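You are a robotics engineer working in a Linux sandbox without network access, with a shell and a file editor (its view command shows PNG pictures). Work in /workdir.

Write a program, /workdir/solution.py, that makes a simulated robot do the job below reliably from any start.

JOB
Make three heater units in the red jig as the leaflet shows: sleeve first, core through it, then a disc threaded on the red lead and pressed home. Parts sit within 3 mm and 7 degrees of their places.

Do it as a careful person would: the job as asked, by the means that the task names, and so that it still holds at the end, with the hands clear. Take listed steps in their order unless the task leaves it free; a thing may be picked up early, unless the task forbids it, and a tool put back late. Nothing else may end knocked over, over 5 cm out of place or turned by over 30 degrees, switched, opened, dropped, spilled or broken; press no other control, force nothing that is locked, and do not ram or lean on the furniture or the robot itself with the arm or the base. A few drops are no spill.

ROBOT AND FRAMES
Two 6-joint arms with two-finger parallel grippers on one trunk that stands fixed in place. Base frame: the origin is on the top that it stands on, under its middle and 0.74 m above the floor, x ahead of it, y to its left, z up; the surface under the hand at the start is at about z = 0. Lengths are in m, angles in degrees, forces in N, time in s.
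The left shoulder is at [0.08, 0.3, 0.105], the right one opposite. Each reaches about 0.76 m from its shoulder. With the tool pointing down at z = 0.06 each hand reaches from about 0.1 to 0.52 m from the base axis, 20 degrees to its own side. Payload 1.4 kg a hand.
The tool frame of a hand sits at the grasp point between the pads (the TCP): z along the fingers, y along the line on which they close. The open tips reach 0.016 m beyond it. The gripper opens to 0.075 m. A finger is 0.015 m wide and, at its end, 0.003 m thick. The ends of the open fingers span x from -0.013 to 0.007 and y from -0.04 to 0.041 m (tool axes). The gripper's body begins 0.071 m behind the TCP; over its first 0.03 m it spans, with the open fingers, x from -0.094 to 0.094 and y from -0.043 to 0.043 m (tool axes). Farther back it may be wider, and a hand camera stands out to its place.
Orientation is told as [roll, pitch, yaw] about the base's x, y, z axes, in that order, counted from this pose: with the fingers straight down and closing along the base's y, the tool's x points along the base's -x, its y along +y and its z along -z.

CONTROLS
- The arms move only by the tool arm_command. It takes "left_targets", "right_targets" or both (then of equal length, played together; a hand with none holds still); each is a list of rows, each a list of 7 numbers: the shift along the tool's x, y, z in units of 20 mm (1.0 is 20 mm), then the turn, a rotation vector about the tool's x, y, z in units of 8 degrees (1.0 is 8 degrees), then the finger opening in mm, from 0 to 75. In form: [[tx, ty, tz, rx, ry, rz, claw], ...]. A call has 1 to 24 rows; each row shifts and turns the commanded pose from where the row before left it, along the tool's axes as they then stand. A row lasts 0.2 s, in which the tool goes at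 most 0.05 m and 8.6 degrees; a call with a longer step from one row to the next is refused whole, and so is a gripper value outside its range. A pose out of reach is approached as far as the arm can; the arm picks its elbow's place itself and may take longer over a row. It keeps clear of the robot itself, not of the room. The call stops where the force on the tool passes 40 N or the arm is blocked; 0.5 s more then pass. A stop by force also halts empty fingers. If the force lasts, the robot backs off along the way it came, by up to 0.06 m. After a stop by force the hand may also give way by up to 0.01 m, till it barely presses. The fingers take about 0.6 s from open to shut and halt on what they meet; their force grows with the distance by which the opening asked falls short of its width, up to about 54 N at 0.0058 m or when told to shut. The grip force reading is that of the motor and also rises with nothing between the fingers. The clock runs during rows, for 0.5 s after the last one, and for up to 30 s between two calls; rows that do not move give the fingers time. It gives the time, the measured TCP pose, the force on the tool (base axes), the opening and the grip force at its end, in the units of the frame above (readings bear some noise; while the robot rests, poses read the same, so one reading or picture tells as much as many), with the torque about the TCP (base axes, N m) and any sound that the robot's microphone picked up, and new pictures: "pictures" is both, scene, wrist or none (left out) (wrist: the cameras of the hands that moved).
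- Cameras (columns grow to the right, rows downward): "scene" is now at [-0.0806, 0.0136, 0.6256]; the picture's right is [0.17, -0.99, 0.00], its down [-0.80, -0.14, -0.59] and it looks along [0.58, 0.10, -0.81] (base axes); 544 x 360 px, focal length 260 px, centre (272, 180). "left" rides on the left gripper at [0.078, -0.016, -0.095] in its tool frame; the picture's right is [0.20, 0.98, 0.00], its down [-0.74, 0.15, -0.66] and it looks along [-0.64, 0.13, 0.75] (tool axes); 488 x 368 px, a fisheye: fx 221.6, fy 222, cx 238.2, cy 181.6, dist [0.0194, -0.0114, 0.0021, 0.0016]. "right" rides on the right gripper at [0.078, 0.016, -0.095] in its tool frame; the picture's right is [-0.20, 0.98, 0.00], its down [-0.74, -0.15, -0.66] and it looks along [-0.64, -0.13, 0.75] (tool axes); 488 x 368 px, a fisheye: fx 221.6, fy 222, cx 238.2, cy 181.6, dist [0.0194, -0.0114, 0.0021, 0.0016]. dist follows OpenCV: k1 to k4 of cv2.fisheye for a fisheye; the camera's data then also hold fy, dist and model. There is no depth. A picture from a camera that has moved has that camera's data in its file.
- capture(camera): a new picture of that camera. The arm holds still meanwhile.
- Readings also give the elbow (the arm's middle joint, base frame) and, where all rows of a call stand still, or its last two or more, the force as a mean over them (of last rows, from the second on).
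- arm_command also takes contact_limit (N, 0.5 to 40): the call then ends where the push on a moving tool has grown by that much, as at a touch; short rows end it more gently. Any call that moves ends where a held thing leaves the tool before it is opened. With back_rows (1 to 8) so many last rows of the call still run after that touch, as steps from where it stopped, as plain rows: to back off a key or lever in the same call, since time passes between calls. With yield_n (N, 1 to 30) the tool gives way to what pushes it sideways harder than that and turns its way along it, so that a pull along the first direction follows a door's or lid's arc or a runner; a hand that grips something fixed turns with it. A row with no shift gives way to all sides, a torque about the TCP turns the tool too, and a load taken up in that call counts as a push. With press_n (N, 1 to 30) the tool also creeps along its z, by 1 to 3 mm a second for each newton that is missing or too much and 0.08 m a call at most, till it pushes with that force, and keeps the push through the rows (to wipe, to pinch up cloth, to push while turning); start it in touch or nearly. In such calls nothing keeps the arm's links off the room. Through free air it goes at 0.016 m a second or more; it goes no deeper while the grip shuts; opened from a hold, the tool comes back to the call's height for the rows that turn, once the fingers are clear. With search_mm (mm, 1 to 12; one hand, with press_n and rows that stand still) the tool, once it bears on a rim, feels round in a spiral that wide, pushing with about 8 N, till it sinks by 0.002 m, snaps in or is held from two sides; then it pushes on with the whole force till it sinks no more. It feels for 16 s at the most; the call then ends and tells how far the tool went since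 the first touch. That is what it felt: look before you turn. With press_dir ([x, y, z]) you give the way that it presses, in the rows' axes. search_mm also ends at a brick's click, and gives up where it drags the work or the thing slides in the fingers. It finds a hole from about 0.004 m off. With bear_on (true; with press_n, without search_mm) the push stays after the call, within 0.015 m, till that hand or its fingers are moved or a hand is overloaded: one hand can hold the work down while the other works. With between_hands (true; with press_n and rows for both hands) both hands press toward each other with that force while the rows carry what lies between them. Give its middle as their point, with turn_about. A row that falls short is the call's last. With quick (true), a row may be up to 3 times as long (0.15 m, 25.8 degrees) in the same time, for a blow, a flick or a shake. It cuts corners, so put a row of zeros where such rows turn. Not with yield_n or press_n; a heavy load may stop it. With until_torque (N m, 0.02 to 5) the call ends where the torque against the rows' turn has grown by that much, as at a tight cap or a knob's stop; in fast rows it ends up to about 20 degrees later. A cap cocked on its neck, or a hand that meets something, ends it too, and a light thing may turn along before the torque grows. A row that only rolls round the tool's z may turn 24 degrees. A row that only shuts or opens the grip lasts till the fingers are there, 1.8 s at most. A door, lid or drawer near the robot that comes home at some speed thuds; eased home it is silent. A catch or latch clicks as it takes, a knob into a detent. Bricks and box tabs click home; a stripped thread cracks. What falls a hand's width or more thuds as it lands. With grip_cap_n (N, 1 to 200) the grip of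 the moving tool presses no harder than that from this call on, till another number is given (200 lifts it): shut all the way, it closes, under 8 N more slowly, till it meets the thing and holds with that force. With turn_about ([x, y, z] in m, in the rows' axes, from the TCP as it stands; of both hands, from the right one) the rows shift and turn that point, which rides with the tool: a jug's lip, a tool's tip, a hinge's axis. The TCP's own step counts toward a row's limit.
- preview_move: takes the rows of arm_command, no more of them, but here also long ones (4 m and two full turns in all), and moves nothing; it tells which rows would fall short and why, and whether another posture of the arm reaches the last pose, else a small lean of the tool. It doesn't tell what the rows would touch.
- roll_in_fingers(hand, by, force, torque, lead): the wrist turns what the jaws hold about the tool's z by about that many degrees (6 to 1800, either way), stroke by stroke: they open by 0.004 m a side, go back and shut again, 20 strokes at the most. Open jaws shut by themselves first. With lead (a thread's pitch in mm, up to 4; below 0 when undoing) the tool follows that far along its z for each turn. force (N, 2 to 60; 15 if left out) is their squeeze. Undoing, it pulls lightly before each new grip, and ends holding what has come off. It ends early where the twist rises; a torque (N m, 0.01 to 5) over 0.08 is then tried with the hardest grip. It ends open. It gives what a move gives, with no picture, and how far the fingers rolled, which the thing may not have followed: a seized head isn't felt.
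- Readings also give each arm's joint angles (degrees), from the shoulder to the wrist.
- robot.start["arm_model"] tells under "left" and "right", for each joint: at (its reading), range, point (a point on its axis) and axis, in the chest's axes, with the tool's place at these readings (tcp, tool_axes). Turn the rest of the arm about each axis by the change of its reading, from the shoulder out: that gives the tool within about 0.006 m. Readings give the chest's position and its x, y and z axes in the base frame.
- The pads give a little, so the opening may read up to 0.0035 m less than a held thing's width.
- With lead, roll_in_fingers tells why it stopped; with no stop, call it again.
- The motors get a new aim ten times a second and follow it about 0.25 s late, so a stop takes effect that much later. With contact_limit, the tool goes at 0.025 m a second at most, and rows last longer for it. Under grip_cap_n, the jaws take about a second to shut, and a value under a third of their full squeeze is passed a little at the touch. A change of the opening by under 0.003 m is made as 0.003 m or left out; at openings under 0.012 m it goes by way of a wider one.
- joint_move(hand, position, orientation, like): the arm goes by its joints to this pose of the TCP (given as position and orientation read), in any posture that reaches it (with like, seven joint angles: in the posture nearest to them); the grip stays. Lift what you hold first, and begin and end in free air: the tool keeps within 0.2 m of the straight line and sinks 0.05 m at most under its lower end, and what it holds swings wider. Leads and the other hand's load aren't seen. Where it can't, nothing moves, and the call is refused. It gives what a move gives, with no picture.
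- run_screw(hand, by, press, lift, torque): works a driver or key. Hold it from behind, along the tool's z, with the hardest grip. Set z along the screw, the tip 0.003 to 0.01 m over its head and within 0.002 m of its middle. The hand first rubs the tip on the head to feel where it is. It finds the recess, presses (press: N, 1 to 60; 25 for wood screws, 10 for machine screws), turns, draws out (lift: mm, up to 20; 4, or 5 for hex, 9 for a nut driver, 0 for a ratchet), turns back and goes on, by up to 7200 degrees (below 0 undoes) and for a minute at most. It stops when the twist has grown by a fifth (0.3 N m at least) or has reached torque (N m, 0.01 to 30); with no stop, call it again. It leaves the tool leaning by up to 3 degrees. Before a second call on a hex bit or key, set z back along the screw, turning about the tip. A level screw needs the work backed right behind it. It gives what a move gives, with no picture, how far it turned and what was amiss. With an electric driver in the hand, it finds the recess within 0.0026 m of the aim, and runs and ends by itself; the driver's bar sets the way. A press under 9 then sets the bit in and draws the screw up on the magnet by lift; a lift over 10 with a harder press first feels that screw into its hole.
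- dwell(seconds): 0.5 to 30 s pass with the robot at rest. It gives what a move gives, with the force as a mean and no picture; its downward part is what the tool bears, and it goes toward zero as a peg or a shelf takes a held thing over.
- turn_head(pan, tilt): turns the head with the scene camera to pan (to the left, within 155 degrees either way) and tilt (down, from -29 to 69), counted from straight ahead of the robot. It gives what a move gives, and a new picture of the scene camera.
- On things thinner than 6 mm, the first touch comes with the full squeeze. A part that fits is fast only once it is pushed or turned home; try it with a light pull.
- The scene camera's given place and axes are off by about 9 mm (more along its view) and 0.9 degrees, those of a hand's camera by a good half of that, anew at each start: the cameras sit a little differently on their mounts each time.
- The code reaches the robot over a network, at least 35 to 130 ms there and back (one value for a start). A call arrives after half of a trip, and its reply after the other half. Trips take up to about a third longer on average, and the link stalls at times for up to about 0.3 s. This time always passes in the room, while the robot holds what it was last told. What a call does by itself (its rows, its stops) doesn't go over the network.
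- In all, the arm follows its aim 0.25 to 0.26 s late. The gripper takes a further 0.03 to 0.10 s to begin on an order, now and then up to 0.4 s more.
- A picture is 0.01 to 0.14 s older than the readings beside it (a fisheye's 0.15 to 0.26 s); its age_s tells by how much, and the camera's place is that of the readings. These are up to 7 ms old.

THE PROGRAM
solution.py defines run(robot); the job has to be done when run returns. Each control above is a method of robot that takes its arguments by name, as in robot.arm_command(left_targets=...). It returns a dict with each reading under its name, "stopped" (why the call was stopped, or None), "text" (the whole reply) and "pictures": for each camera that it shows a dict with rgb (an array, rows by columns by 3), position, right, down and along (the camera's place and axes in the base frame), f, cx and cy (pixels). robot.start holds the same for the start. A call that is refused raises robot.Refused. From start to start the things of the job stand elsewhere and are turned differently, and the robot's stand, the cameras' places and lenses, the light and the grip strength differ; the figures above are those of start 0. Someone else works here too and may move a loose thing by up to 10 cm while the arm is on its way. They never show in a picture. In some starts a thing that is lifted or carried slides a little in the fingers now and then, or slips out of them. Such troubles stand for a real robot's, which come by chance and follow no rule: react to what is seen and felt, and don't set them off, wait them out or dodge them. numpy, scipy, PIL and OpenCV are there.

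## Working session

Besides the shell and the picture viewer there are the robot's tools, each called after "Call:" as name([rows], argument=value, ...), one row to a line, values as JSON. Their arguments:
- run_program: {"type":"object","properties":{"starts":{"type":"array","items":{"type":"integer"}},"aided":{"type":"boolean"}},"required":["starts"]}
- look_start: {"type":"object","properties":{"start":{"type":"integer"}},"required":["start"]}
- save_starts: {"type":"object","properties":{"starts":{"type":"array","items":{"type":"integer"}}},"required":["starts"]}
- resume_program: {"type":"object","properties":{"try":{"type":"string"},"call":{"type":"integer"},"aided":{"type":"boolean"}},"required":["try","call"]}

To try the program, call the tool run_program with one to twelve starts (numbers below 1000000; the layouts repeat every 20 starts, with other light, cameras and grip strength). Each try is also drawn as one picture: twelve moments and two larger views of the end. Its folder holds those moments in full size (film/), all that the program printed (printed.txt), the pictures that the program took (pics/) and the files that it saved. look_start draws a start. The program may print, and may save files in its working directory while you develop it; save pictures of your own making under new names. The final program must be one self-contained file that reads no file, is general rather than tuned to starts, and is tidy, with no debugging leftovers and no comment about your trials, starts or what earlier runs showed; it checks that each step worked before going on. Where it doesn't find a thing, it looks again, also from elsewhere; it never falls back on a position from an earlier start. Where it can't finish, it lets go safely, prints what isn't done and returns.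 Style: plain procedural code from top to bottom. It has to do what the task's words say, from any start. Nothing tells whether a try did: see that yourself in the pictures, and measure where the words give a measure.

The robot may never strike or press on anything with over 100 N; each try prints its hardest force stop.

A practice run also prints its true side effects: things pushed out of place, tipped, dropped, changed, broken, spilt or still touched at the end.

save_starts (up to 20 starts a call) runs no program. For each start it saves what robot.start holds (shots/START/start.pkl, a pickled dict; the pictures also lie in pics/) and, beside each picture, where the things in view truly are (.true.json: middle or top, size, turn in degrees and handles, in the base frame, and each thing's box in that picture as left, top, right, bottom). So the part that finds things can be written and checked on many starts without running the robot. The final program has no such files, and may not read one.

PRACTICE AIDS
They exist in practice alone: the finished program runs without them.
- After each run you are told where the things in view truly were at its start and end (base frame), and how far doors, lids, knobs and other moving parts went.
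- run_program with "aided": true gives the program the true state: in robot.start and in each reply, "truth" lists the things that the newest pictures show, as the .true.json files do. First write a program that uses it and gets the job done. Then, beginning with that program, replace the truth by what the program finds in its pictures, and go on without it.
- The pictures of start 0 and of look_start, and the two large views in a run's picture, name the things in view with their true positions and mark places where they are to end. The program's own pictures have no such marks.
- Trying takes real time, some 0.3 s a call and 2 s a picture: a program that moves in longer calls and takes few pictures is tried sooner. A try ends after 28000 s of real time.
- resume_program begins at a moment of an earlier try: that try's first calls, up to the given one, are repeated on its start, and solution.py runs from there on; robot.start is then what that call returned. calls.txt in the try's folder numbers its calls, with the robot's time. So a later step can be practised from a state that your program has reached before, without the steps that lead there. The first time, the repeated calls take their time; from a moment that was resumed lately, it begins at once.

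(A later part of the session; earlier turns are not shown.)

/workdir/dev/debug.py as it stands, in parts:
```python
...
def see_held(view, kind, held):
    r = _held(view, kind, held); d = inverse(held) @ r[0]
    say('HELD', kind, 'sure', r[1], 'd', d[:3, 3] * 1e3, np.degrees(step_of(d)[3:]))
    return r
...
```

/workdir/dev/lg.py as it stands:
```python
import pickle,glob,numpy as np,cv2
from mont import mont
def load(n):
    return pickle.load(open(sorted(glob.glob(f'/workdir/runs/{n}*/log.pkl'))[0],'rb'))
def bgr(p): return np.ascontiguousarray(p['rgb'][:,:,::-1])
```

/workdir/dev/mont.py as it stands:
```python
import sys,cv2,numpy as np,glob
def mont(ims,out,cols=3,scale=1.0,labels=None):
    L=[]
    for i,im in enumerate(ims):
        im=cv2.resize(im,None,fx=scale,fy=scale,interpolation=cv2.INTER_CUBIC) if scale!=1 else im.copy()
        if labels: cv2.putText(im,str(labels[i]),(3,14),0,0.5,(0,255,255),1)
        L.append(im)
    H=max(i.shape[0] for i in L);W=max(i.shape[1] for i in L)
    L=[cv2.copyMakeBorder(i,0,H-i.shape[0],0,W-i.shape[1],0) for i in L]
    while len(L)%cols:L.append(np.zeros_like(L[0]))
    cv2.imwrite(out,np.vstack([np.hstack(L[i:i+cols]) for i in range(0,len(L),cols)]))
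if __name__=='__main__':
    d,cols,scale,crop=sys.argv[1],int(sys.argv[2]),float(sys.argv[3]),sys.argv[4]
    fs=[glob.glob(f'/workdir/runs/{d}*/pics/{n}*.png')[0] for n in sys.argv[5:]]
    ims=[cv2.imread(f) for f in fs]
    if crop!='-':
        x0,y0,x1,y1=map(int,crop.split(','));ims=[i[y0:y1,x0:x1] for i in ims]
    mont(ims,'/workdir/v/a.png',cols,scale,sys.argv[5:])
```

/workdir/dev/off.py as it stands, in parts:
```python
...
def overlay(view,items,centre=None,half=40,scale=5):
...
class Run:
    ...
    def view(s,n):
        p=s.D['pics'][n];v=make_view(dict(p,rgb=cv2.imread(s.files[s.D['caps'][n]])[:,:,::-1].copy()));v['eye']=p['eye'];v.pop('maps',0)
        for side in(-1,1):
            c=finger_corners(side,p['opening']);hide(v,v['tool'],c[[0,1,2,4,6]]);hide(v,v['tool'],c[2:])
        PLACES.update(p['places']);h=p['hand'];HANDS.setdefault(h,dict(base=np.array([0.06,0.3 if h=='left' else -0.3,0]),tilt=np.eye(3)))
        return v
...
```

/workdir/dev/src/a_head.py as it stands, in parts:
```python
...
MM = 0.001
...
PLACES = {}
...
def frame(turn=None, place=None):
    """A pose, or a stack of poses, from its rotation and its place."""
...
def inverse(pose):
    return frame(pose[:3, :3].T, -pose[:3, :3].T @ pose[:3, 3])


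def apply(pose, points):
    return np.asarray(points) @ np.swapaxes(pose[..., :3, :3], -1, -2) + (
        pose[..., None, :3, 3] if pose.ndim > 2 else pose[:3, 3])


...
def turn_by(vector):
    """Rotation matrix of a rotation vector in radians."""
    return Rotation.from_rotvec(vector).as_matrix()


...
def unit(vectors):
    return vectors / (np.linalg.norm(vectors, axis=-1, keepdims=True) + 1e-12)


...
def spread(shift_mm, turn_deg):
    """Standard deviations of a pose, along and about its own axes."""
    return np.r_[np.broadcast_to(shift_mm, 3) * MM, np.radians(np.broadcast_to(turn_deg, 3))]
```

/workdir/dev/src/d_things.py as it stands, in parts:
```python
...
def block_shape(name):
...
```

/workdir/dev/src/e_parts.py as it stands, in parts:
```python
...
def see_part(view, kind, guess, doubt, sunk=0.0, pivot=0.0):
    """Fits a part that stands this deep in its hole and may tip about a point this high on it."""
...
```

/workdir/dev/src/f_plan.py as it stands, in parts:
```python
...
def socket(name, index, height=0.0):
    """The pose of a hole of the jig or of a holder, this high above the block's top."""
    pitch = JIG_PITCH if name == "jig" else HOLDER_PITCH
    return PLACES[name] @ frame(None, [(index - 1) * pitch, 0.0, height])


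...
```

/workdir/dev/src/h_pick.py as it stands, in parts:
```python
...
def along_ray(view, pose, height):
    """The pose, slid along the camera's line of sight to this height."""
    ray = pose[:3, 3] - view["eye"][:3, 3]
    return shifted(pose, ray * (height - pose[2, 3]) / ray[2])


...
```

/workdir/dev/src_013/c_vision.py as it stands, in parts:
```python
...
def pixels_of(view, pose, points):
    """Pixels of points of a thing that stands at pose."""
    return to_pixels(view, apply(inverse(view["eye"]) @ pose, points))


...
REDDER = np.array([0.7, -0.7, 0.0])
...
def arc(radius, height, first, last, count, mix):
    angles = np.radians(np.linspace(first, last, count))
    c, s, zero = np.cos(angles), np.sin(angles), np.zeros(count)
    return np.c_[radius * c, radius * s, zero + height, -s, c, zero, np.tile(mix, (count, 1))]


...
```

```bash
cd /workdir/dev; for s in 1 2 4; do echo == $s; grep -E "HOLD|INSERT|!!|< (pick|set_in|is_seated|press_home) False" ../runs/015_start$s/log.txt | grep -v "None *stops so far" | sed 's/  */ /g' | cut -c1-150; done
```

```text
== 1
 51 86.5 HOLD sleeve feel False d [ 2. -0.52 -1.28] [-0.32 -0.38 -0. ] mouth [-55. -0. 0.]
 73 102.6 INSERT sleeve offset [0. 0. 0.] above seat -1.1 lean 20
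102 138.2 HOLD sleeve feel False d [ 1.61 -0.54 -0.76] [-0.45 -0.44 0. ] mouth [0. 0. 0.]
117 148.9 INSERT sleeve offset [0. 0. 0.] above seat 15.0 lean 20
129 159.2 HOLD sleeve feel True d [ 0.09 -0.01 -0.07] [-0.08 -0.01 -0. ] mouth [0. 0. 0.]
149 173.8 INSERT sleeve offset [0. 0. 0.] above seat -1.2 lean 20
183 214.2 HOLD sleeve feel False d [ 0.68 -0.27 -0.15] [-0.23 -0.27 0. ] mouth [55. -0. 0.]
198 224.9 INSERT sleeve offset [0. 0. 0.] above seat 14.9 lean 20
209 234.6 HOLD sleeve feel True d [ 0.07 -0.04 -0.06] [-0.09 0. 0. ] mouth [55. -0. 0.]
228 248.3 INSERT sleeve offset [0. 0. 0.] above seat -1.5 lean 20
262 290.2 HOLD core feel False d [ 1.58 -0.25 -0.6 ] [ 0.11 -0.06 -0.02] mouth [-55.17 -0.56 13.93]
277 301.1 INSERT core offset [0. 0. 0.] above seat 41.2 lean 30
290 313.1 HOLD core feel True d [-0.2 0. 0.1] [ 0.14 0.76 -0.04] mouth [-55.17 -0.56 13.93]
319 334.8 INSERT core offset [0. 0. 0.] above seat -0.7 lean 30
350 373.9 HOLD core feel False d [0.8 0.15 0.63] [ 0.63 -0.1 -0.13] mouth [ 0.38 -0.44 13.96]
362 382.3 INSERT core offset [0. 0. 0.] above seat 41.1 lean 20
374 393.4 HOLD core feel True d [ 0.05 0.06 -0.01] [0.25 0.17 0.03] mouth [ 0.38 -0.44 13.96]
392 406.7 INSERT core offset [0. 0. 0.] above seat 41.3 lean 20
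406 419.5 HOLD core feel False d [-0.2 0.01 0.02] [0.07 0.34 0. ] mouth [ 0.48 -0.35 13.97]
432 438.8 INSERT core offset [1.46 0.35 0. ] above seat -0.6 lean 20
468 483.3 HOLD core feel False d [ 0.08 -0.53 -0.15] [ -1.55 -10. -0.04] mouth [55.22 -0.49 13.96]
489 498.8 INSERT core offset [0. 0. 0.] above seat 31.5 lean 20
502 510.5 HOLD core feel True d [-0.06 -0.34 -0.22] [-0.43 0.79 0.02] mouth [55.22 -0.49 13.96]
515 519.7 INSERT core offset [0. 0. 0.] above seat 41.4 lean 20
527 531.0 HOLD core feel False d [-0.01 0.27 0.09] [ 0.25 0.24 -0.05] mouth [55.39 -0.34 13.98]
551 548.7 INSERT core offset [1.46 0.35 0. ] above seat 28.1 lean 20
565 561.1 HOLD core feel False d [-0.05 -0.01 -0.05] [-0.17 0.27 -0.04] mouth [55.3 -0.33 13.98]
579 571.2 INSERT core offset [-1.46 -0.35 0. ] above seat 41.2 lean 20
591 582.2 HOLD core feel False d [-0.02 -0.02 0.06] [ 0.1 -0.09 0.02] mouth [54.97 -0.1 14. ]
611 596.9 INSERT core offset [-0.35 1.46 0. ] above seat 28.9 lean 20
624 608.7 HOLD core feel False d [ 0.09 0.04 -0.11] [-0.19 -2.95 -0.35] mouth [55.05 -0.19 13.99]
644 623.6 INSERT core offset [ 0.35 -1.46 0. ] above seat 32.4 lean 20
656 634.7 HOLD core feel False d [-0.03 0.1 0.03] [-0.13 -0.56 -0.31] mouth [55.08 -0.25 13.99]
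677 650.3 INSERT core offset [2.92 0.7 0. ] above seat 31.7 lean 20
690 662.4 HOLD core feel False d [ 0.11 0.02 -0.04] [ 0.02 -0.16 -0.11] mouth [55.03 -0.08 14. ]
715 680.9 INSERT core offset [-2.92 -0.7 0. ] above seat 27.1 lean 20
716 682.8 < set_in False
753 727.2 < is_seated False
785 769.0 HOLD core feel False d [ 0.79 -0.11 1.61] [-0.18 -0.53 -0.01] mouth [55.77 -0.33 13.93]
813 789.6 INSERT core offset [0. 0. 0.] above seat -0.3 lean 20
851 841.0 HOLD disc feel False d [0.29 0.1 0.21] [-0.37 -0.4 -0. ] mouth [55.81 2.35 57.03]
866 852.4 !! arm_command None heard: snap
868 853.2 INSERT disc offset [0. 0. 0.] above seat -0.6 lean 20
904 893.4 HOLD disc feel False d [0.48 0.1 0.4 ] [ 0.1 -0.61 -0. ] mouth [-2.54 3.73 56.97]
924 908.7 !! arm_command None heard: snap
925 908.7 INSERT disc offset [0. 0. 0.] above seat 0.8 lean 20
955 944.1 HOLD disc feel False d [ 0.31 0.09 -0.11] [-0. -0.62 -0. ] mouth [-56.26 3.22 57. ]
975 959.4 !! arm_command None heard: snap
976 959.4 INSERT disc offset [0. 0. 0.] above seat 0.6 lean 15
== 2
 45 79.4 HOLD sleeve feel False d [ 1.25 -0.54 0.69] [-0.33 -1.06 -0. ] mouth [-0. 0. 0.]
 55 86.6 INSERT sleeve offset [0. 0. 0.] above seat 15.2 lean 20
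 66 96.7 HOLD sleeve feel True d [ 0.06 -0.01 -0.04] [-0.09 0.01 0. ] mouth [-0. 0. 0.]
 81 108.0 INSERT sleeve offset [0. 0. 0.] above seat 15.2 lean 20
 92 118.1 HOLD sleeve feel False d [-0.02 -0.03 0.09] [-0.1 -0.04 -0. ] mouth [-0. 0. 0.]
106 128.6 INSERT sleeve offset [1.47 0.29 0. ] above seat -0.8 lean 20
132 163.0 HOLD sleeve feel False d [ 1.88 -0.51 0.29] [-0.31 -1.14 -0. ] mouth [-55. 0. -0.]
143 171.1 INSERT sleeve offset [0. 0. 0.] above seat 14.9 lean 20
155 181.9 HOLD sleeve feel True d [ 0.12 -0. -0.1 ] [ 0.05 0.01 -0. ] mouth [-55. 0. -0.]
168 191.6 INSERT sleeve offset [0. 0. 0.] above seat 15.0 lean 20
179 201.9 HOLD sleeve feel False d [-0.07 -0.08 0.03] [-0.2 0.08 0. ] mouth [-55. 0. -0.]
200 218.1 INSERT sleeve offset [1.42 0.49 0. ] above seat -1.2 lean 20
234 258.6 HOLD sleeve feel False d [ 0.04 -0.44 0.77] [-0.26 -0.47 -0. ] mouth [55. 0. 0.]
251 271.5 INSERT sleeve offset [0. 0. 0.] above seat 15.0 lean 20
263 282.7 HOLD sleeve feel True d [ 0.06 -0.02 -0.1 ] [0. 0.03 0. ] mouth [55. 0. 0.]
279 294.8 INSERT sleeve offset [0. 0. 0.] above seat 14.8 lean 20
290 305.2 HOLD sleeve feel False d [-0.1 -0.06 0. ] [-0.21 0.08 0.01] mouth [55. 0. 0.]
313 323.1 INSERT sleeve offset [1.48 0.24 0. ] above seat -1.3 lean 20
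347 366.5 HOLD core feel False d [ 1.68 -0.39 -1.07] [ 0.05 -0.71 0.04] mouth [ 0.42 -0.34 13.97]
373 386.8 INSERT core offset [0. 0. 0.] above seat -0.5 lean 30
406 430.9 HOLD core feel False d [-0.85 -0.49 -0.77] [-0.03 1.01 0.02] mouth [-55.15 -0.23 13.98]
419 440.6 INSERT core offset [0. 0. 0.] above seat 41.2 lean 25
431 452.3 HOLD core feel True d [-0.01 0.02 0.06] [0.06 0.16 0.05] mouth [-55.15 -0.23 13.98]
448 465.4 INSERT core offset [0. 0. 0.] above seat 41.3 lean 25
461 478.1 HOLD core feel False d [-0.46 0.02 0.29] [-0.02 0.31 -0.02] mouth [-55.29 -0.16 13.98]
488 499.4 INSERT core offset [ 1.5 -0.03 0. ] above seat -0.3 lean 25
520 540.7 HOLD core feel False d [-1.53 -0.5 0.61] [-0.52 0.79 -0.08] mouth [55.02 -0.39 13.97]
546 561.0 INSERT core offset [0. 0. 0.] above seat -0.9 lean 20
603 635.3 HOLD disc feel False d [ 1.85 -0.53 -0.84] [ 0.78 -6.98 0.01] mouth [55.33 3.17 57. ]
620 648.2 INSERT disc offset [0. 0. 0.] above seat 30.8 lean 20
634 660.9 HOLD disc feel True d [ 0.06 0.06 -0.01] [ 0.2 -0.03 -0. ] mouth [55.33 3.17 57. ]
656 679.0 !! arm_command None heard: snap
657 679.0 INSERT disc offset [0. 0. 0.] above seat -1.4 lean 20
691 724.0 HOLD disc feel False d [ 0.28 0.09 -0.09] [-0.01 -0.57 0. ] mouth [ 0.59 3.53 56.98]
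707 737.1 !! arm_command None heard: snap
709 737.9 INSERT disc offset [0. 0. 0.] above seat 0.1 lean 15
740 775.4 HOLD disc feel False d [0.35 0.08 0.11] [ 0.04 -0.17 -0. ] mouth [-54.11 1.76 57.05]
756 788.4 !! arm_command None heard: snap
758 789.2 INSERT disc offset [0. 0. 0.] above seat 0.7 lean 20
== 4
 50 89.0 HOLD sleeve feel False d [ 2.06 -0.65 -2.03] [-0.33 0.12 0. ] mouth [-55. 0. 0.]
 67 102.0 INSERT sleeve offset [0. 0. 0.] above seat 15.1 lean 20
 83 116.0 HOLD sleeve feel True d [ 0.01 -0.01 -0.01] [-0.19 0.04 0. ] mouth [-55. 0. 0.]
 94 123.9 INSERT sleeve offset [0. 0. 0.] above seat 15.1 lean 20
108 136.2 HOLD sleeve feel False d [ 0. -0.07 0.03] [-0.04 0. -0. ] mouth [-55. 0. 0.]
124 148.4 INSERT sleeve offset [1.3 0.74 0. ] above seat -1.0 lean 20
151 182.1 HOLD sleeve feel False d [-0.04 -0.48 1.02] [-0.53 -0.49 -0. ] mouth [55. 0. 0.]
171 197.6 INSERT sleeve offset [0. 0. 0.] above seat -1.1 lean 20
201 233.9 HOLD sleeve feel False d [ 1.22 -0.59 -0.06] [-0.29 -0.59 0. ] mouth [0. 0. 0.]
214 243.4 INSERT sleeve offset [0. 0. 0.] above seat 15.1 lean 20
225 253.4 HOLD sleeve feel True d [ 0.23 -0.08 -0.13] [-0.04 -0.05 0. ] mouth [0. 0. 0.]
237 262.3 INSERT sleeve offset [0. 0. 0.] above seat 15.0 lean 20
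248 272.4 HOLD sleeve feel False d [-0.11 0.02 0. ] [-0.01 0.06 0. ] mouth [0. 0. 0.]
264 284.4 INSERT sleeve offset [1.4 0.53 0. ] above seat 18.6 lean 20
276 295.3 HOLD sleeve feel False d [-0.11 0.03 0.06] [ 0.09 0.01 -0. ] mouth [0. 0. 0.]
292 307.4 INSERT sleeve offset [-1.4 -0.53 0. ] above seat 14.9 lean 20
304 318.2 HOLD sleeve feel False d [ 0.15 -0. 0.05] [ 0.06 -0.11 -0. ] mouth [0. 0. 0.]
315 326.3 INSERT sleeve offset [-0.53 1.4 0. ] above seat 14.9 lean 20
328 337.7 HOLD sleeve feel False d [0.01 0.02 0.02] [ 0.13 -0.03 -0. ] mouth [0. 0. 0.]
341 347.6 INSERT sleeve offset [ 0.53 -1.4 0. ] above seat 14.9 lean 20
354 359.5 HOLD sleeve feel False d [-0.05 -0.03 0.03] [-0.08 0.02 0. ] mouth [0. 0. 0.]
371 372.4 INSERT sleeve offset [2.8 1.07 0. ] above seat -1.1 lean 20
403 415.0 HOLD core feel False d [ 1.35 -0.56 -0.15] [ 0.01 -0.49 0.05] mouth [-54.84 -0.33 13.97]
431 437.1 INSERT core offset [0. 0. 0.] above seat -0.8 lean 30
465 480.1 HOLD core feel False d [-0.95 -0.61 0.76] [-0.43 -0.58 0.17] mouth [55.35 -0.17 13.99]
492 501.2 INSERT core offset [0. 0. 0.] above seat -0.6 lean 20
528 546.1 HOLD core feel False d [ 7.42 -2.08 -6.88] [-0.5 1.13 -0.02] mouth [ 0.38 -0.24 13.99]
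551 563.6 INSERT core offset [0. 0. 0.] above seat 19.8 lean 25
567 579.7 HOLD core feel True d [-7.82 1.43 7.5 ] [-0.86 -8.49 0.02] mouth [ 0.38 -0.24 13.99]
582 590.9 INSERT core offset [0. 0. 0.] above seat 41.0 lean 25
594 602.5 HOLD core feel False d [-0.22 -0.01 0.23] [-0.13 0.48 0.02] mouth [ 0.34 -0.4 13.98]
613 617.2 INSERT core offset [1.5 0.02 0. ] above seat 41.1 lean 25
626 629.9 HOLD core feel False d [-0.33 0.15 0.01] [0.19 0.22 0.1 ] mouth [ 0.33 -0.22 13.99]
650 648.5 INSERT core offset [-1.5 -0.02 0. ] above seat 27.2 lean 25
662 660.3 HOLD core feel False d [ 0.07 -0.07 -0.06] [-0.12 0.3 0.11] mouth [ 0.06 -0.33 13.98]
681 674.8 INSERT core offset [-0.02 1.5 0. ] above seat 41.2 lean 25
693 686.3 HOLD core feel False d [-0.23 -0.01 0.05] [-0.06 0.08 0.01] mouth [ 0.1 -0.55 13.96]
713 701.9 INSERT core offset [ 0.02 -1.5 0. ] above seat 23.6 lean 25
725 713.3 HOLD core feel False d [ 0.54 -0.15 -0. ] [-0.12 -0.46 0.02] mouth [ 0.23 -0.35 13.98]
745 728.7 INSERT core offset [3. 0.04 0. ] above seat 33.3 lean 25
758 741.1 HOLD core feel False d [-0.14 -0.01 -0.04] [-0.02 0.32 0.07] mouth [-0.22 -0.16 13.99]
779 757.4 INSERT core offset [-3. -0.04 0. ] above seat 34.6 lean 25
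780 759.3 < set_in False
801 791.8 < is_seated False
836 842.9 HOLD disc feel False d [ 0.28 0.09 -0.12] [ 0.15 -0.36 -0. ] mouth [53.84 4.02 57.04]
860 862.4 !! arm_command None heard: snap
861 862.4 INSERT disc offset [0. 0. 0.] above seat 0.6 lean 20
897 903.5 HOLD disc feel False d [ 0.14 0.34 -0.29] [ 0.37 -0.35 -0. ] mouth [-54.29 1.38 57.05]
917 919.4 !! arm_command None heard: snap
918 919.4 INSERT disc offset [0. 0. 0.] above seat -0.6 lean 20
```

```bash
cd /workdir/dev; cat off.py show.py tq.py; grep -nE "^ *(3[0-9]|4[0-9]|5[0-5]) " ../runs/015_start2/log.txt | sed 's/^[0-9]*://; s/  */ /g' | cut -c1-170 | tail -45
```

```text
import glob,pickle,time
from lg import *
for f in sorted(glob.glob('/workdir/dev/src/*.py')): exec(compile(open(f).read(),f,'exec'))
np.set_printoptions(precision=2,suppress=True,linewidth=200)
def overlay(view,items,centre=None,half=40,scale=5):
    im=np.ascontiguousarray(view['rgb'][:,:,::-1]).copy()
    if centre is None: x0,y0=0,0
    else:
        x0=int(np.clip(centre[0]-half,0,im.shape[1]-2*half));y0=int(np.clip(centre[1]-half,0,im.shape[0]-2*half));im=im[y0:y0+2*half,x0:x0+2*half]
    im=cv2.resize(im,None,fx=scale,fy=scale,interpolation=cv2.INTER_CUBIC)
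    for shape,pose,col in items:
        o=shape(view,apply(inverse(pose),view['eye'][:3,3]));px,n,seen=outline_pixels(view,pose,o)
        for p,s in zip(px,seen):
            q=(p-[x0,y0]+0.5)*scale-0.5
            if np.abs(q).max()<5000: cv2.circle(im,tuple(np.round(q*16).astype(int).tolist()),16 if scale>1.6 else 8,col if s else (255,0,255),-1,cv2.LINE_AA,4)
    return im
def relook(reply,hand):
    global take_picture
    LINK['reply']=reply
    take_picture=lambda c: make_view(reply['pictures'][c])
    return look(hand)
class Run:
    def __init__(s,n):
        s.d=sorted(glob.glob(f'/workdir/runs/{n}*'))[0];s.D=pickle.load(open(s.d+'/dbg.pkl','rb'))
        f=sorted(glob.glob(s.d+'/pics/*.png'),key=lambda f:(int(f.split('/')[-1].split('_')[0]),f));s.files=[x for x in f if not x.split('/')[-1].startswith('000_')]
    def view(s,n):
        p=s.D['pics'][n];v=make_view(dict(p,rgb=cv2.imread(s.files[s.D['caps'][n]])[:,:,::-1].copy()));v['eye']=p['eye'];v.pop('maps',0)
        for side in(-1,1):
            c=finger_corners(side,p['opening']);hide(v,v['tool'],c[[0,1,2,4,6]]);hide(v,v['tool'],c[2:])
        PLACES.update(p['places']);h=p['hand'];HANDS.setdefault(h,dict(base=np.array([0.06,0.3 if h=='left' else -0.3,0]),tilt=np.eye(3)))
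        return v
def rep_(t,P,r): print(t,P[:3,3]*1e3,'yaw %.1f'%bearing(P[:3,0]),'tilt',np.degrees(P[:2,2]),'sh %.2f seen %.2f sw %.2f sc %.0f'%(r['share'],r['seen'],r['swell'],r['score']),r['doubt'][:3]*1e3,np.degrees(r['doubt'][3:]))
"""show.py RUN cols scale half|0 n... : pictures with fit overlays; half>0 crops round the last part fitted"""
import sys,glob,pickle,cv2,numpy as np
from mont import mont
run,cols,scale,half=sys.argv[1],int(sys.argv[2]),float(sys.argv[3]),int(sys.argv[4])
d=sorted(glob.glob(f'/workdir/runs/{run}*'))[0];D=pickle.load(open(d+'/dbg.pkl','rb'))
files=sorted(glob.glob(d+'/pics/*.png'),key=lambda f:(int(f.split('/')[-1].split('_')[0]),f))
files=[f for f in files if not f.split('/')[-1].startswith('000_')]
caps=D.get('caps') or {}
ims=[];labs=[]
for a in sys.argv[5:]:
    raw=a.endswith('r');n=int(a.rstrip('r'))
    im=cv2.imread(files[caps[n]]);fits=[f for f in D['fits'] if f[0]==n]
    x0=y0=0
    if half:
        parts=[f for f in fits if 'block' not in f[1]]
        c=(parts[-1][2].max(0)+parts[-1][2].min(0))/2 if parts else (240,150)
        x0=int(np.clip(c[0]-half,0,im.shape[1]-2*half));y0=int(np.clip(c[1]-half,0,im.shape[0]-2*half));im=im[y0:y0+2*half,x0:x0+2*half]
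    im=cv2.resize(im,None,fx=scale,fy=scale,interpolation=cv2.INTER_CUBIC)
    for _,name,px,seen,share in ([] if raw else fits):
        for p,s in zip(px,seen):
            q=(p-[x0,y0]+0.5)*scale-0.5
            if np.abs(q).max()<5000: cv2.circle(im,tuple(np.round(q*16).astype(int).tolist()),16 if scale>1.6 else 6,(255,0,255) if not s else (0,255,255) if 'block' in name else (0,255,0),-1,cv2.LINE_AA,4)
    ims.append(im);labs.append(a)
mont(ims,'/workdir/v/a.png',cols,1,labs)
import pickle,sys
D=pickle.load(open(f'/workdir/runs/{sys.argv[1]}/dbg.pkl','rb'));T=D['truth'];key=sys.argv[2]
for a in sys.argv[3:]:
    lo,hi=(map(int,a.split('-')) if '-' in a else (int(a),int(a)))
    for n in range(lo,hi+1):
        if n in T: print(n,[(t['name'].split()[-1],t['centre'],t['foot_top_z'],t['tilt']) for t in T[n] if any(k in t['name'] for k in key.split(',')) and 'holder' not in t['name'] and 'tray' not in t['name'] and (t['centre'][2]>0.025 or t['tilt']>30) and not (t['name'].endswith('core') and t['foot_top_z']==[0.004,0.089] and t['centre'][0]>0.4)])
 30 62.6 . right 3 lag [ 0.32 -0.34 0.88] [0.5 1.3 0.6] 0.0263 0.1
 31 62.6 fit pic31 block_shape step [0.15 0.71 0.41] [-0.02 0.06 -0.12] sh 0.79 seen 0.95 sw 0.03 sc 100
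 32 64.6 . right 4 lag [ 0.22 -0.24 -0.12] [-0.4 0.4 0.1] 0.0049 54
 33 66.2 . right 5 lag [ 0.5 0.3 -1.3] [0.2 1.3 -0.6] 0.0049 53.1
 33 66.2 < pick <10.6 0.0 37.5|y180.0 z-19.5,-0.0>
 33 66.2 > set_in sleeve {cost:1.028 hand:right lean:20 pick:-11.34 set:11.02 hole:1 source:<370.9 -177.2 4.0|y-122.0 z-0.5,-0.5>} <10.6 0.0 37.5|y180.0 z-19.5,-0.0>
 34 70.2 . right 17 lag [-0.74 0.58 -0.21] [-0.1 0.5 1.2] 0.0049 53.9
 35 70.2 fit pic35 block_shape step [-7.04 -0.47 3.88] [ 0.29 0.48 -2.08] sh 0.93 seen 1.00 sw 0.37 sc 132
 35 70.2 fit pic35 block_shape step [2.86 1.54 1.04] [0.27 0.46 1.91] sh 0.93 seen 1.00 sw 0.36 sc 132
 36 72.1 . right 2 lag [ 0.39 -0.7 -0.84] [0.9 1 0.8] 0.0049 53.5
 37 73.1 . right 2 lag [ 0.19 -0.4 0.36] [0.1 0.4 0.4] 0.0049 54.1
 38 73.1 fit pic38 block_shape step [-0.62 -0.03 0.09] [-0.13 -0.05 -0.08] sh 0.94 seen 1.00 sw 0.38 sc 134
 38 73.1 fit pic38 sleeve step [ 0.37 -0.29 0.75] [-0.28 -0.82 -0. ] sh 0.75 seen 0.53 sw 0.34 sc 11
 38 73.1 fit pic38 sleeve step [-0.03 -0.2 1.73] [-0.22 -0.01 -0. ] sh 0.80 seen 0.53 sw 0.43 sc 16
 38 73.1 HELD sleeve sure True d [ 0.73 -0.42 0.75] [-0.28 -0.82 -0. ]
 39 74.6 . right 2 lag [-0.46 -0.55 -0.24] [-0.3 0.2 0.5] 0.0049 54
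 40 75.4 . right 1 lag [-0.56 -0.75 0.52] [-0.8 0.1 1] 0.0049 54.2
 41 76.3 . right 1 lag [ 0.04 -0.45 -0.12] [-0.5 -0.3 0.9] 0.0049 54
 42 77.1 . right 1 lag [ 0.04 -0.75 1.54] [-0.4 -0.3 6.2] 0.0049 53.8
 43 77.9 . right 1 lag [-0.16 -0.95 3.79] [-1.3 0 11.7] 0.0049 54
 44 77.9 fit pic44 block_shape step [ 0.42 0.37 -0.92] [-0.18 -0.14 -0.15] sh 0.92 seen 0.97 sw 0.42 sc 127
 44 77.9 fit pic44 sleeve step [ 0.1 -0.05 0.22] [-0.05 -0.24 -0. ] sh 0.94 seen 0.53 sw 0.48 sc 18
 44 77.9 fit pic44 sleeve step [-0.04 -0.01 0.58] [-0.03 0.14 -0. ] sh 0.95 seen 0.53 sw 0.50 sc 18
 44 77.9 HELD sleeve sure True d [ 0.2 -0.07 0.22] [-0.05 -0.24 -0. ]
 45 79.4 . right 2 lag [-0.25 -0.03 -0.84] [0.3 -0.5 -0.9] 0.0049 54.3
 45 79.4 HOLD sleeve feel False d [ 1.25 -0.54 0.69] [-0.33 -1.06 -0. ] mouth [-0. 0. 0.]
 46 80.2 . right 1 lag [ 0.61 -0.73 0.06] [-0.5 -0.5 0] 0.0049 54
 47 81.2 . right 2 lag [-0.49 -0.23 0.46] [-0.8 0 -0.2] 0.0049 53.7
 48 82.0 . right 1 lag [-0.64 -0.5 0.09] [-0.4 -0.5 0.2] 0.0049 54
 49 82.0 fit pic49 block_shape step [-1.01 -1.25 0.74] [0.08 0.12 0.27] sh 0.93 seen 0.99 sw 0.47 sc 130
 50 83.3 . right 2 lag [-0.81 0.52 -0.67] [1 0.9 0.4] 0.0049 53.8
 51 84.2 . right 1 lag [-0.67 0.18 -0.93] [1.5 0.3 -0.3] 0.0049 54.8
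 52 85.0 . right 1 lag [-0.77 0.58 -0.23] [-0.3 -1.7 0.5] 0.0049 54
 53 85.8 . right 1 lag [-0.87 0.08 1.57] [0.6 0.4 6.2] 0.0049 54.1
 54 86.6 . right 1 lag [-0.87 -0.12 3.77] [0 -0.6 11.8] 0.0049 53.9
 55 86.6 fit pic55 block_shape step [ 0.65 0.37 -1.02] [-0.13 0.08 0.03] sh 0.93 seen 0.97 sw 0.45 sc 129
 55 86.6 INSERT sleeve offset [0. 0. 0.] above seat 15.2 lean 20
```

```bash
cd /workdir/dev; python3 show.py 015_start2 3 4 60 38 44 55r 38r 44r 49r; python3 tq.py 015_start2 sleeve 35 38 44 49 55 81 106 143 168 200 251 279 313
```

```text
35 [('sleeve', [0.326, -0.026, 0.072], [0.057, 0.087], 1)]
38 [('sleeve', [0.329, -0.032, 0.056], [0.041, 0.071], 0)]
44 [('sleeve', [0.327, -0.031, 0.047], [0.032, 0.062], 1)]
49 [('sleeve', [0.326, -0.021, 0.051], [0.036, 0.066], 1)]
55 [('sleeve', [0.325, -0.02, 0.046], [0.031, 0.062], 1)]
81 [('sleeve', [0.325, -0.02, 0.046], [0.031, 0.062], 1)]
106 [('sleeve', [0.327, -0.02, 0.031], [0.016, 0.046], 1)]
143 [('sleeve', [0.327, -0.02, 0.031], [0.016, 0.046], 0), ('sleeve', [0.325, 0.034, 0.047], [0.031, 0.062], 1)]
168 [('sleeve', [0.327, -0.02, 0.031], [0.016, 0.046], 0), ('sleeve', [0.325, 0.035, 0.046], [0.031, 0.062], 1)]
200 [('sleeve', [0.327, -0.02, 0.031], [0.016, 0.046], 0), ('sleeve', [0.327, 0.035, 0.031], [0.016, 0.046], 1)]
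251 [('sleeve', [0.327, -0.02, 0.031], [0.016, 0.046], 0), ('sleeve', [0.327, 0.035, 0.031], [0.016, 0.046], 0), ('sleeve', [0.324, -0.076, 0.047], [0.031, 0.062], 1)]
279 [('sleeve', [0.327, -0.02, 0.031], [0.016, 0.046], 0), ('sleeve', [0.327, 0.035, 0.031], [0.016, 0.046], 0), ('sleeve', [0.324, -0.076, 0.047], [0.031, 0.062], 1)]
313 [('sleeve', [0.327, -0.02, 0.031], [0.016, 0.046], 0), ('sleeve', [0.327, 0.035, 0.031], [0.016, 0.046], 0), ('sleeve', [0.327, -0.075, 0.031], [0.016, 0.046], 1)]
```

View /workdir/v/a.png

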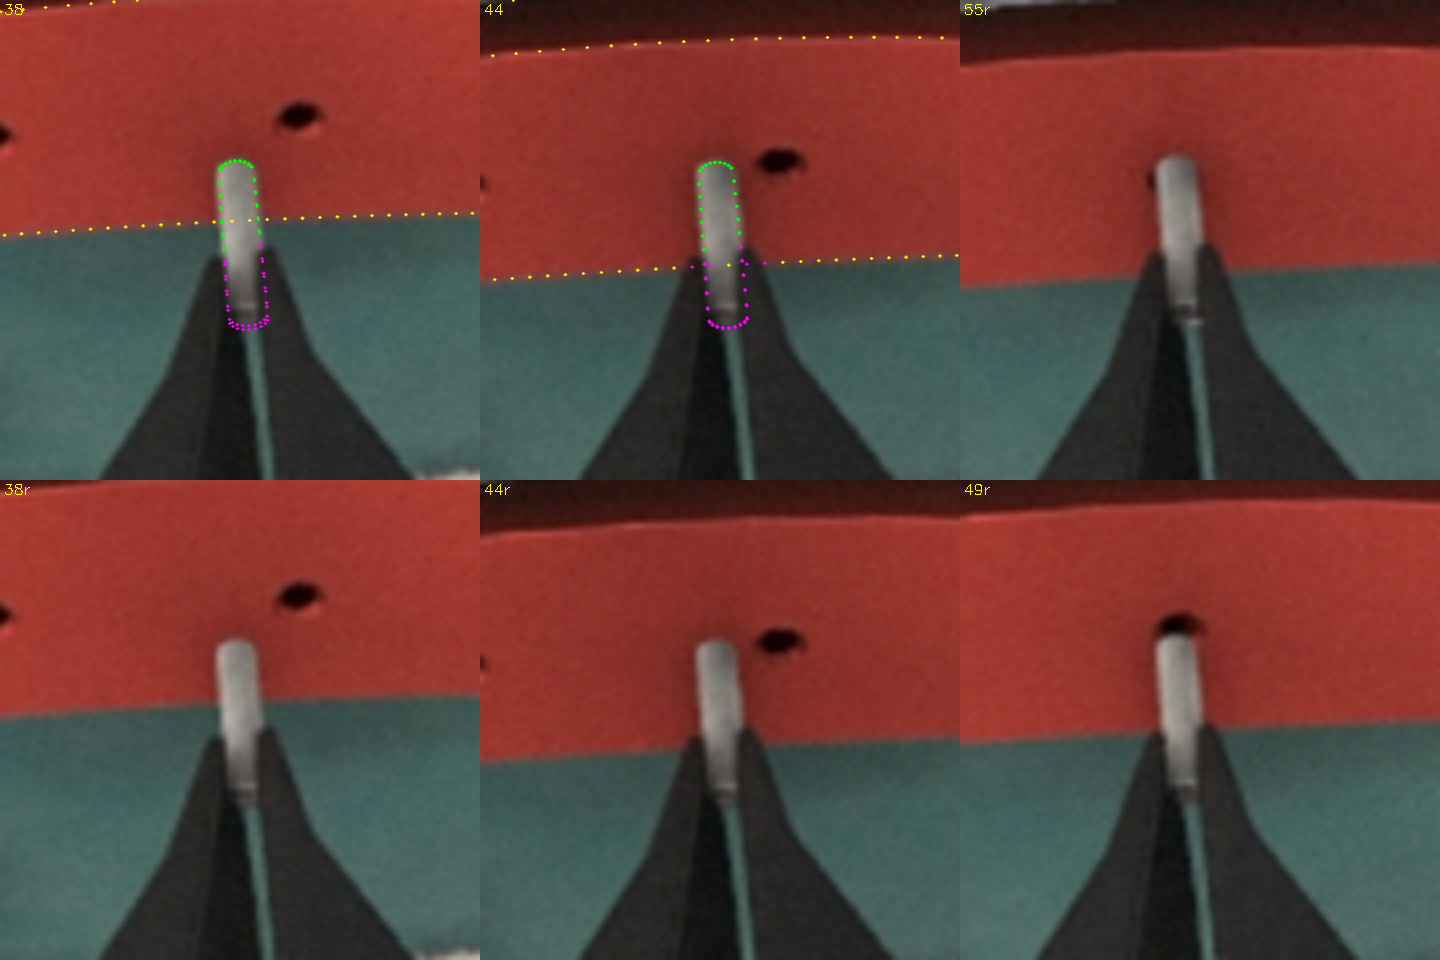

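```bash
cd /workdir/dev; cat > t_hole.py <<'P'
from off import *
from mont import mont
import sys
R=Run(sys.argv[1]);ims=[];labs=[]
hole=lambda v,e: np.vstack([arc(0.0045,0,0,350,24,REDDER),arc(0.0001,0,0,350,3,REDDER)])
for n in map(int,sys.argv[3:]):
    v=R.view(n);P=socket('jig',int(sys.argv[2]))
    c=pixels_of(v,P,np.zeros((1,3)))[0]
    ims.append(overlay(v,[(hole,P,(0,255,0)),(block_shape('jig'),PLACES['jig'],(0,255,255))],c,45,5));labs.append(str(n))
    e=apply(inverse(P),v['eye'][:3,3]);print(n,'eye',e*1e3,'elev %.0f'%np.degrees(np.arcsin(unit(e)[2])),PLACES['jig'][:3,3]*1e3)
mont(ims,'/workdir/v/a.png',3,1,labs)
P
python3 t_hole.py 015_start2 1 35 38 44 49 55 65
```

```text
35 eye [  10.73 -112.29  130.  ] elev 49 [326.36 -13.11  32.98]
38 eye [  17.83 -110.63  113.41] elev 45 [326.45 -12.45  33.08]
44 eye [  17.73 -110.68  105.15] elev 43 [326.93 -12.78  32.19]
49 eye [   6.88 -110.88  111.45] elev 45 [325.64 -11.83  32.92]
55 eye [   5.23 -112.89  106.28] elev 43 [326.08 -12.54  31.91]
65 eye [  17.39 -109.69  105.7 ] elev 44 [326.26 -12.24  32.03]
```

View /workdir/v/a.png

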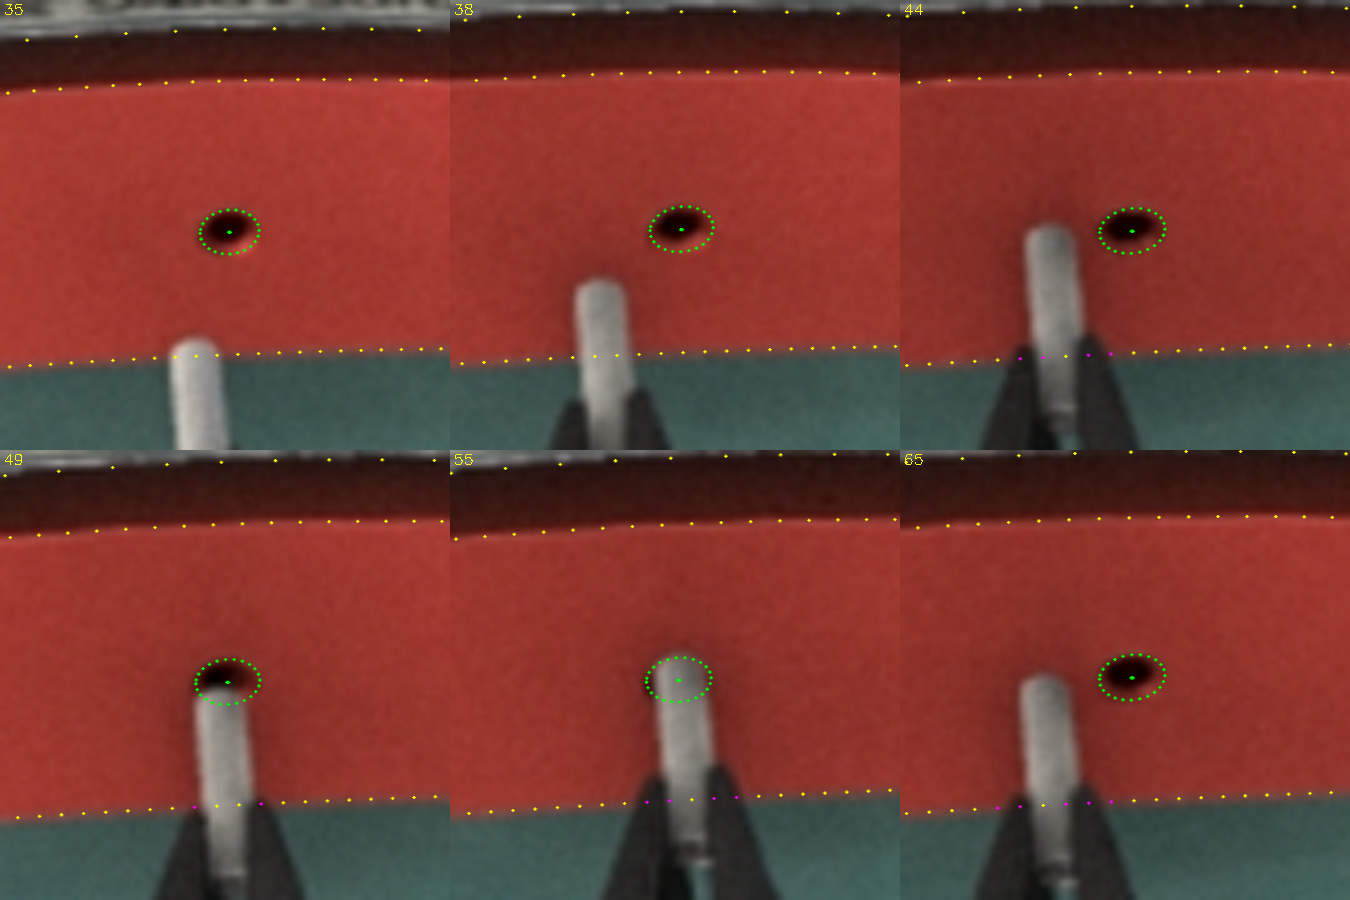

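```bash
cd /workdir/dev; cat > t_bel.py <<'P'
from off import *
R=Run('015_start2')
held=frame(turn_by([0,np.radians(-19.5),0])@np.diag([-1.,1,-1]),[0.0106,0,0.0375])
if held[0,2]>0: held=frame(turn_by([0,np.radians(19.5),0])@np.diag([-1.,1,-1]),[0.0106,0,0.0375])
print(held[:3,2])
v=R.view(38);held=see_held(v,'sleeve',held)[0];print(held[:3,3]*1e3)
v=R.view(44);held=see_held(v,'sleeve',held)[0];print(held[:3,3]*1e3)
part=v['tool']@held
print('in jig before',apply(inverse(PLACES['jig']),part[:3,3])*1e3)
held=inverse(v['tool'])@along_ray(v,part,PLACES['jig'][2,3]-0.8*MM);print(held[:3,3]*1e3)
for n in (35,38,44,49,55,65,75,81):
    if n not in R.D['pics']: continue
    v=R.view(n);print(n,(apply(v['tool'],held[:3,3])-PLACES['jig'][:3,3])*1e3,[ (np.array(t['centre'])-[0.327,-0.02,0.047])*1e3 for t in R.D['truth'][n] if t['name'].endswith('sleeve') and t['centre'][2]>0.03])
    p,r=see_part(v,'sleeve',v['tool']@held,spread((1,1,0.05),(0.3,0.3,0.3)));print('   refit',(p[:3,3]-PLACES['jig'][:3,3])*1e3,r['swell'])
P
python3 t_bel.py; python3 - <<'P'
import json,glob
f=glob.glob('/workdir/shots/2/pics/*scene*.true.json')[0];print(open(f).read()[:600])
P
```

```text
[-0.33  0.   -0.94]
[ 9.63 -0.42 37.02]
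[ 9.36 -0.48 36.87]
in jig before [11.29  2.16 -0.49]
[ 9.15 -0.54 37.27]
35 [ 1.39 -6.56 24.63] [array([-1., -6., 25.])]
   refit [ 1.11 -6.55 24.62] 0.31366981558586293
38 [  3.71 -12.18   8.96] [array([  2., -12.,   9.])]
   refit [  3.6  -12.15   8.96] 0.45683342458204695
44 [  2.22 -11.33  -0.8 ] [array([  0., -11.,   0.])]
   refit [  2.29 -11.33  -0.8 ] 0.5057741123372625
49 [ 0.91 -1.35  4.03] [array([-1., -1.,  4.])]
   refit [ 0.47 -1.35  4.02] 0.5023891590686835
55 [-0.69  0.23 -0.75] [array([-2.,  0., -1.])]
   refit [-0.73  0.21 -0.75] 0.5270264109969174
65 [  2.82 -11.99  -0.76] [array([  1., -12.,   0.])]
   refit [  2.85 -11.97  -0.76] 0.491940464016263
81 [-0.27 -0.14 -0.77] [array([-2.,  0., -1.])]
   refit [-0.3  -0.13 -0.77] 0.5329737411111094
{"time_s": 0.0, "things": [{"name": "large sleeve", "centre": [0.368, -0.18, 0.019], "size": [0.006, 0.006, 0.03], "yaw": -121.0, "tilt": 0, "foot_top_z": [0.004, 0.034]}, {"name": "large core", "centre": [0.48, -0.168, 0.047], "size": [0.009, 0.009, 0.085], "yaw": -99.0, "tilt": 2, "foot_top_z": [0.004, 0.089]}, {"name": "large sleeve", "centre": [0.341, -0.225, 0.019], "size": [0.006, 0.006, 0.03], "yaw": -121.0, "tilt": 0, "foot_top_z": [0.004, 0.034]}, {"name": "large sleeve", "centre": [0.315, -0.269, 0.019], "size": [0.006, 0.006, 0.03], "yaw": -121.0, "tilt": 0, "foot_top_z": [0.004, 0.
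```

```bash
cd /workdir/dev; cat > th.py <<'P'
"""th.py RUN kind a-b : truth of the part nearest the active tool, at pictures"""
import pickle,sys,numpy as np
np.set_printoptions(precision=1,suppress=True,linewidth=200)
D=pickle.load(open(f'/workdir/runs/{sys.argv[1]}/dbg.pkl','rb'));T=D['truth'];kind=sys.argv[2]
for a in sys.argv[3:]:
    lo,hi=(map(int,a.split('-')) if '-' in a else (int(a),int(a)))
    for n in range(lo,hi+1):
        if n in T and n in D['pics']:
            tool=D['pics'][n]['tool'];ts=[t for t in T[n] if t['name'].endswith(kind)]
            if not ts: print(n,'-');continue
            t=min(ts,key=lambda t:np.linalg.norm(np.array(t['centre'])-tool[:3,3]))
            c=np.array(t['centre'])
            print(n,'centre',c*1e3,'in tool',tool[:3,:3].T@(c-tool[:3,3])*1e3,'z',np.array(t['foot_top_z'])*1e3,'tilt',t['tilt'],'yaw',t['yaw'],'lean %.1f'%np.degrees(np.arccos(-tool[2,2])))
P
python3 th.py 015_start1 core 436-520; echo; python3 th.py 015_start4 core 495-570;  echo; python3 th.py 015_start2 disc 570-640
```

```text
436 centre [328.  81.  47.] in tool [17.9 -2.3 73.1] z [ 4. 89.] tilt 3 yaw -80.0 lean 22.3
439 centre [ 508. -165.   47.] in tool [19.2  0.2 70.9] z [ 4. 89.] tilt 2 yaw -69.0 lean 18.1
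446 centre [ 508. -165.   47.] in tool [ 6.9 -0.5 26.4] z [ 4. 89.] tilt 2 yaw -69.0 lean 19.7
450 centre [ 508. -165.   47.] in tool [ 3.7 -1.9 15.1] z [ 4. 89.] tilt 2 yaw -69.0 lean 19.7
455 centre [326.  23. 114.] in tool [ 3.1 -6.3 19.2] z [ 72. 157.] tilt 1 yaw -80.0 lean 21.9
458 centre [322.  30.  82.] in tool [ 2.4 -7.9 19.2] z [ 40. 125.] tilt 1 yaw -80.0 lean 22.3
467 centre [323.  35.  74.] in tool [ 1.4 -8.9 18.1] z [ 31. 117.] tilt 1 yaw -80.0 lean 22.5
475 centre [332.  27.  92.] in tool [ 1.  -7.6 18.9] z [ 50. 135.] tilt 10 yaw -80.0 lean 10.8
489 centre [333.  25.  78.] in tool [ 0.5 -7.9 16.4] z [ 35. 120.] tilt 9 yaw -80.0 lean 12.3
493 centre [328.  31.  78.] in tool [ 1.6 -7.7 19.1] z [ 35. 121.] tilt 10 yaw -80.0 lean 11.5
501 centre [329.  34.  74.] in tool [ 0.8 -7.9 17.2] z [ 31. 116.] tilt 9 yaw -80.0 lean 12.5
504 centre [330.  24. 113.] in tool [ 2.  -5.6 18.7] z [ 70. 156.] tilt 9 yaw -80.0 lean 12.5
509 centre [332.  24.  94.] in tool [ 1.3 -6.5 18.4] z [ 51. 137.] tilt 9 yaw -80.0 lean 12.2
515 centre [331.  23.  88.] in tool [ 0.7 -7.1 17.1] z [ 45. 130.] tilt 8 yaw -80.0 lean 12.6
519 centre [327.  33.  80.] in tool [ 1.2 -7.5 18.6] z [ 37. 123.] tilt 9 yaw -80.0 lean 12.7

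496 centre [328.  26.  47.] in tool [21.6  2.3 75.6] z [ 4. 89.] tilt 2 yaw -90.0 lean 22.3
499 centre [ 478. -167.   47.] in tool [26.6  5.3 71.7] z [ 4. 89.] tilt 2 yaw -87.0 lean 25.0
504 centre [ 478. -167.   47.] in tool [ 7.5  1.2 26.3] z [ 4. 89.] tilt 2 yaw -87.0 lean 24.8
509 centre [ 478. -167.   47.] in tool [ 1.7 -0.1 14.2] z [ 4. 89.] tilt 2 yaw -87.0 lean 24.5
515 centre [ 478. -167.   47.] in tool [ 3.2 -0.2 14.1] z [ 4. 89.] tilt 2 yaw -87.0 lean 24.6
520 centre [321.  79. 118.] in tool [ 1.6 -2.1 17.6] z [ 75. 160.] tilt 0 yaw -90.0 lean 25.7
523 centre [324.  86.  84.] in tool [ 1.6 -2.7 18.8] z [ 42. 127.] tilt 0 yaw -90.0 lean 26.1
527 centre [326.  91.  81.] in tool [ 0.4 -3.3 19.2] z [ 39. 124.] tilt 1 yaw -90.0 lean 27.2
535 centre [316.  81. 101.] in tool [ 0.7 -3.2 18.6] z [ 58. 144.] tilt 1 yaw -90.0 lean 27.0
551 centre [315.  79.  74.] in tool [ 0.5 -3.  17. ] z [ 31. 117.] tilt 1 yaw -90.0 lean 27.4
555 centre [318.  88.  89.] in tool [ 0.5 -3.4 19.9] z [ 47. 132.] tilt 1 yaw -90.0 lean 27.0
566 centre [316.  93.  74.] in tool [ 2.  -2.1 17.6] z [ 31. 117.] tilt 2 yaw -90.0 lean 27.2
569 centre [334.  78. 115.] in tool [ 1.3 -1.4 18.5] z [ 73. 158.] tilt 8 yaw -90.0 lean 18.0

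574 centre [287. 176.   8.] in tool [11.2 -9.9 16.3] z [ 4. 12.] tilt 0 yaw -86.0 lean 19.8
581 centre [287. 176.   8.] in tool [ 11.3 -10.4  17.7] z [ 4. 12.] tilt 0 yaw -86.0 lean 21.1
585 centre [287. 176.   8.] in tool [ 10.9 -10.   17.7] z [ 4. 12.] tilt 0 yaw -86.0 lean 20.2
590 centre [326. -77. 119.] in tool [ 5.2 -6.4 16.1] z [114. 125.] tilt 6 yaw -134.0 lean 19.3
593 centre [328. -70.  99.] in tool [ 4.5 -7.2 16.3] z [ 94. 105.] tilt 6 yaw -134.0 lean 20.1
602 centre [328. -67.  93.] in tool [ 3.5 -6.6 14.3] z [88. 97.] tilt 1 yaw -134.0 lean 14.1
611 centre [327. -75.  97.] in tool [ 4.8 -5.9 15.7] z [ 93. 102.] tilt 1 yaw -134.0 lean 12.8
620 centre [327. -76.  93.] in tool [ 3.6 -6.2 13.6] z [88. 97.] tilt 1 yaw -134.0 lean 13.6
624 centre [328. -69.  99.] in tool [ 3.7 -6.5 15.2] z [ 94. 103.] tilt 1 yaw -134.0 lean 12.8
633 centre [326. -67.  93.] in tool [ 3.4 -6.1 14. ] z [88. 97.] tilt 1 yaw -134.0 lean 13.7
636 centre [328. -74. 118.] in tool [ 4.8 -5.6 15.5] z [114. 123.] tilt 1 yaw -134.0 lean 13.4
```

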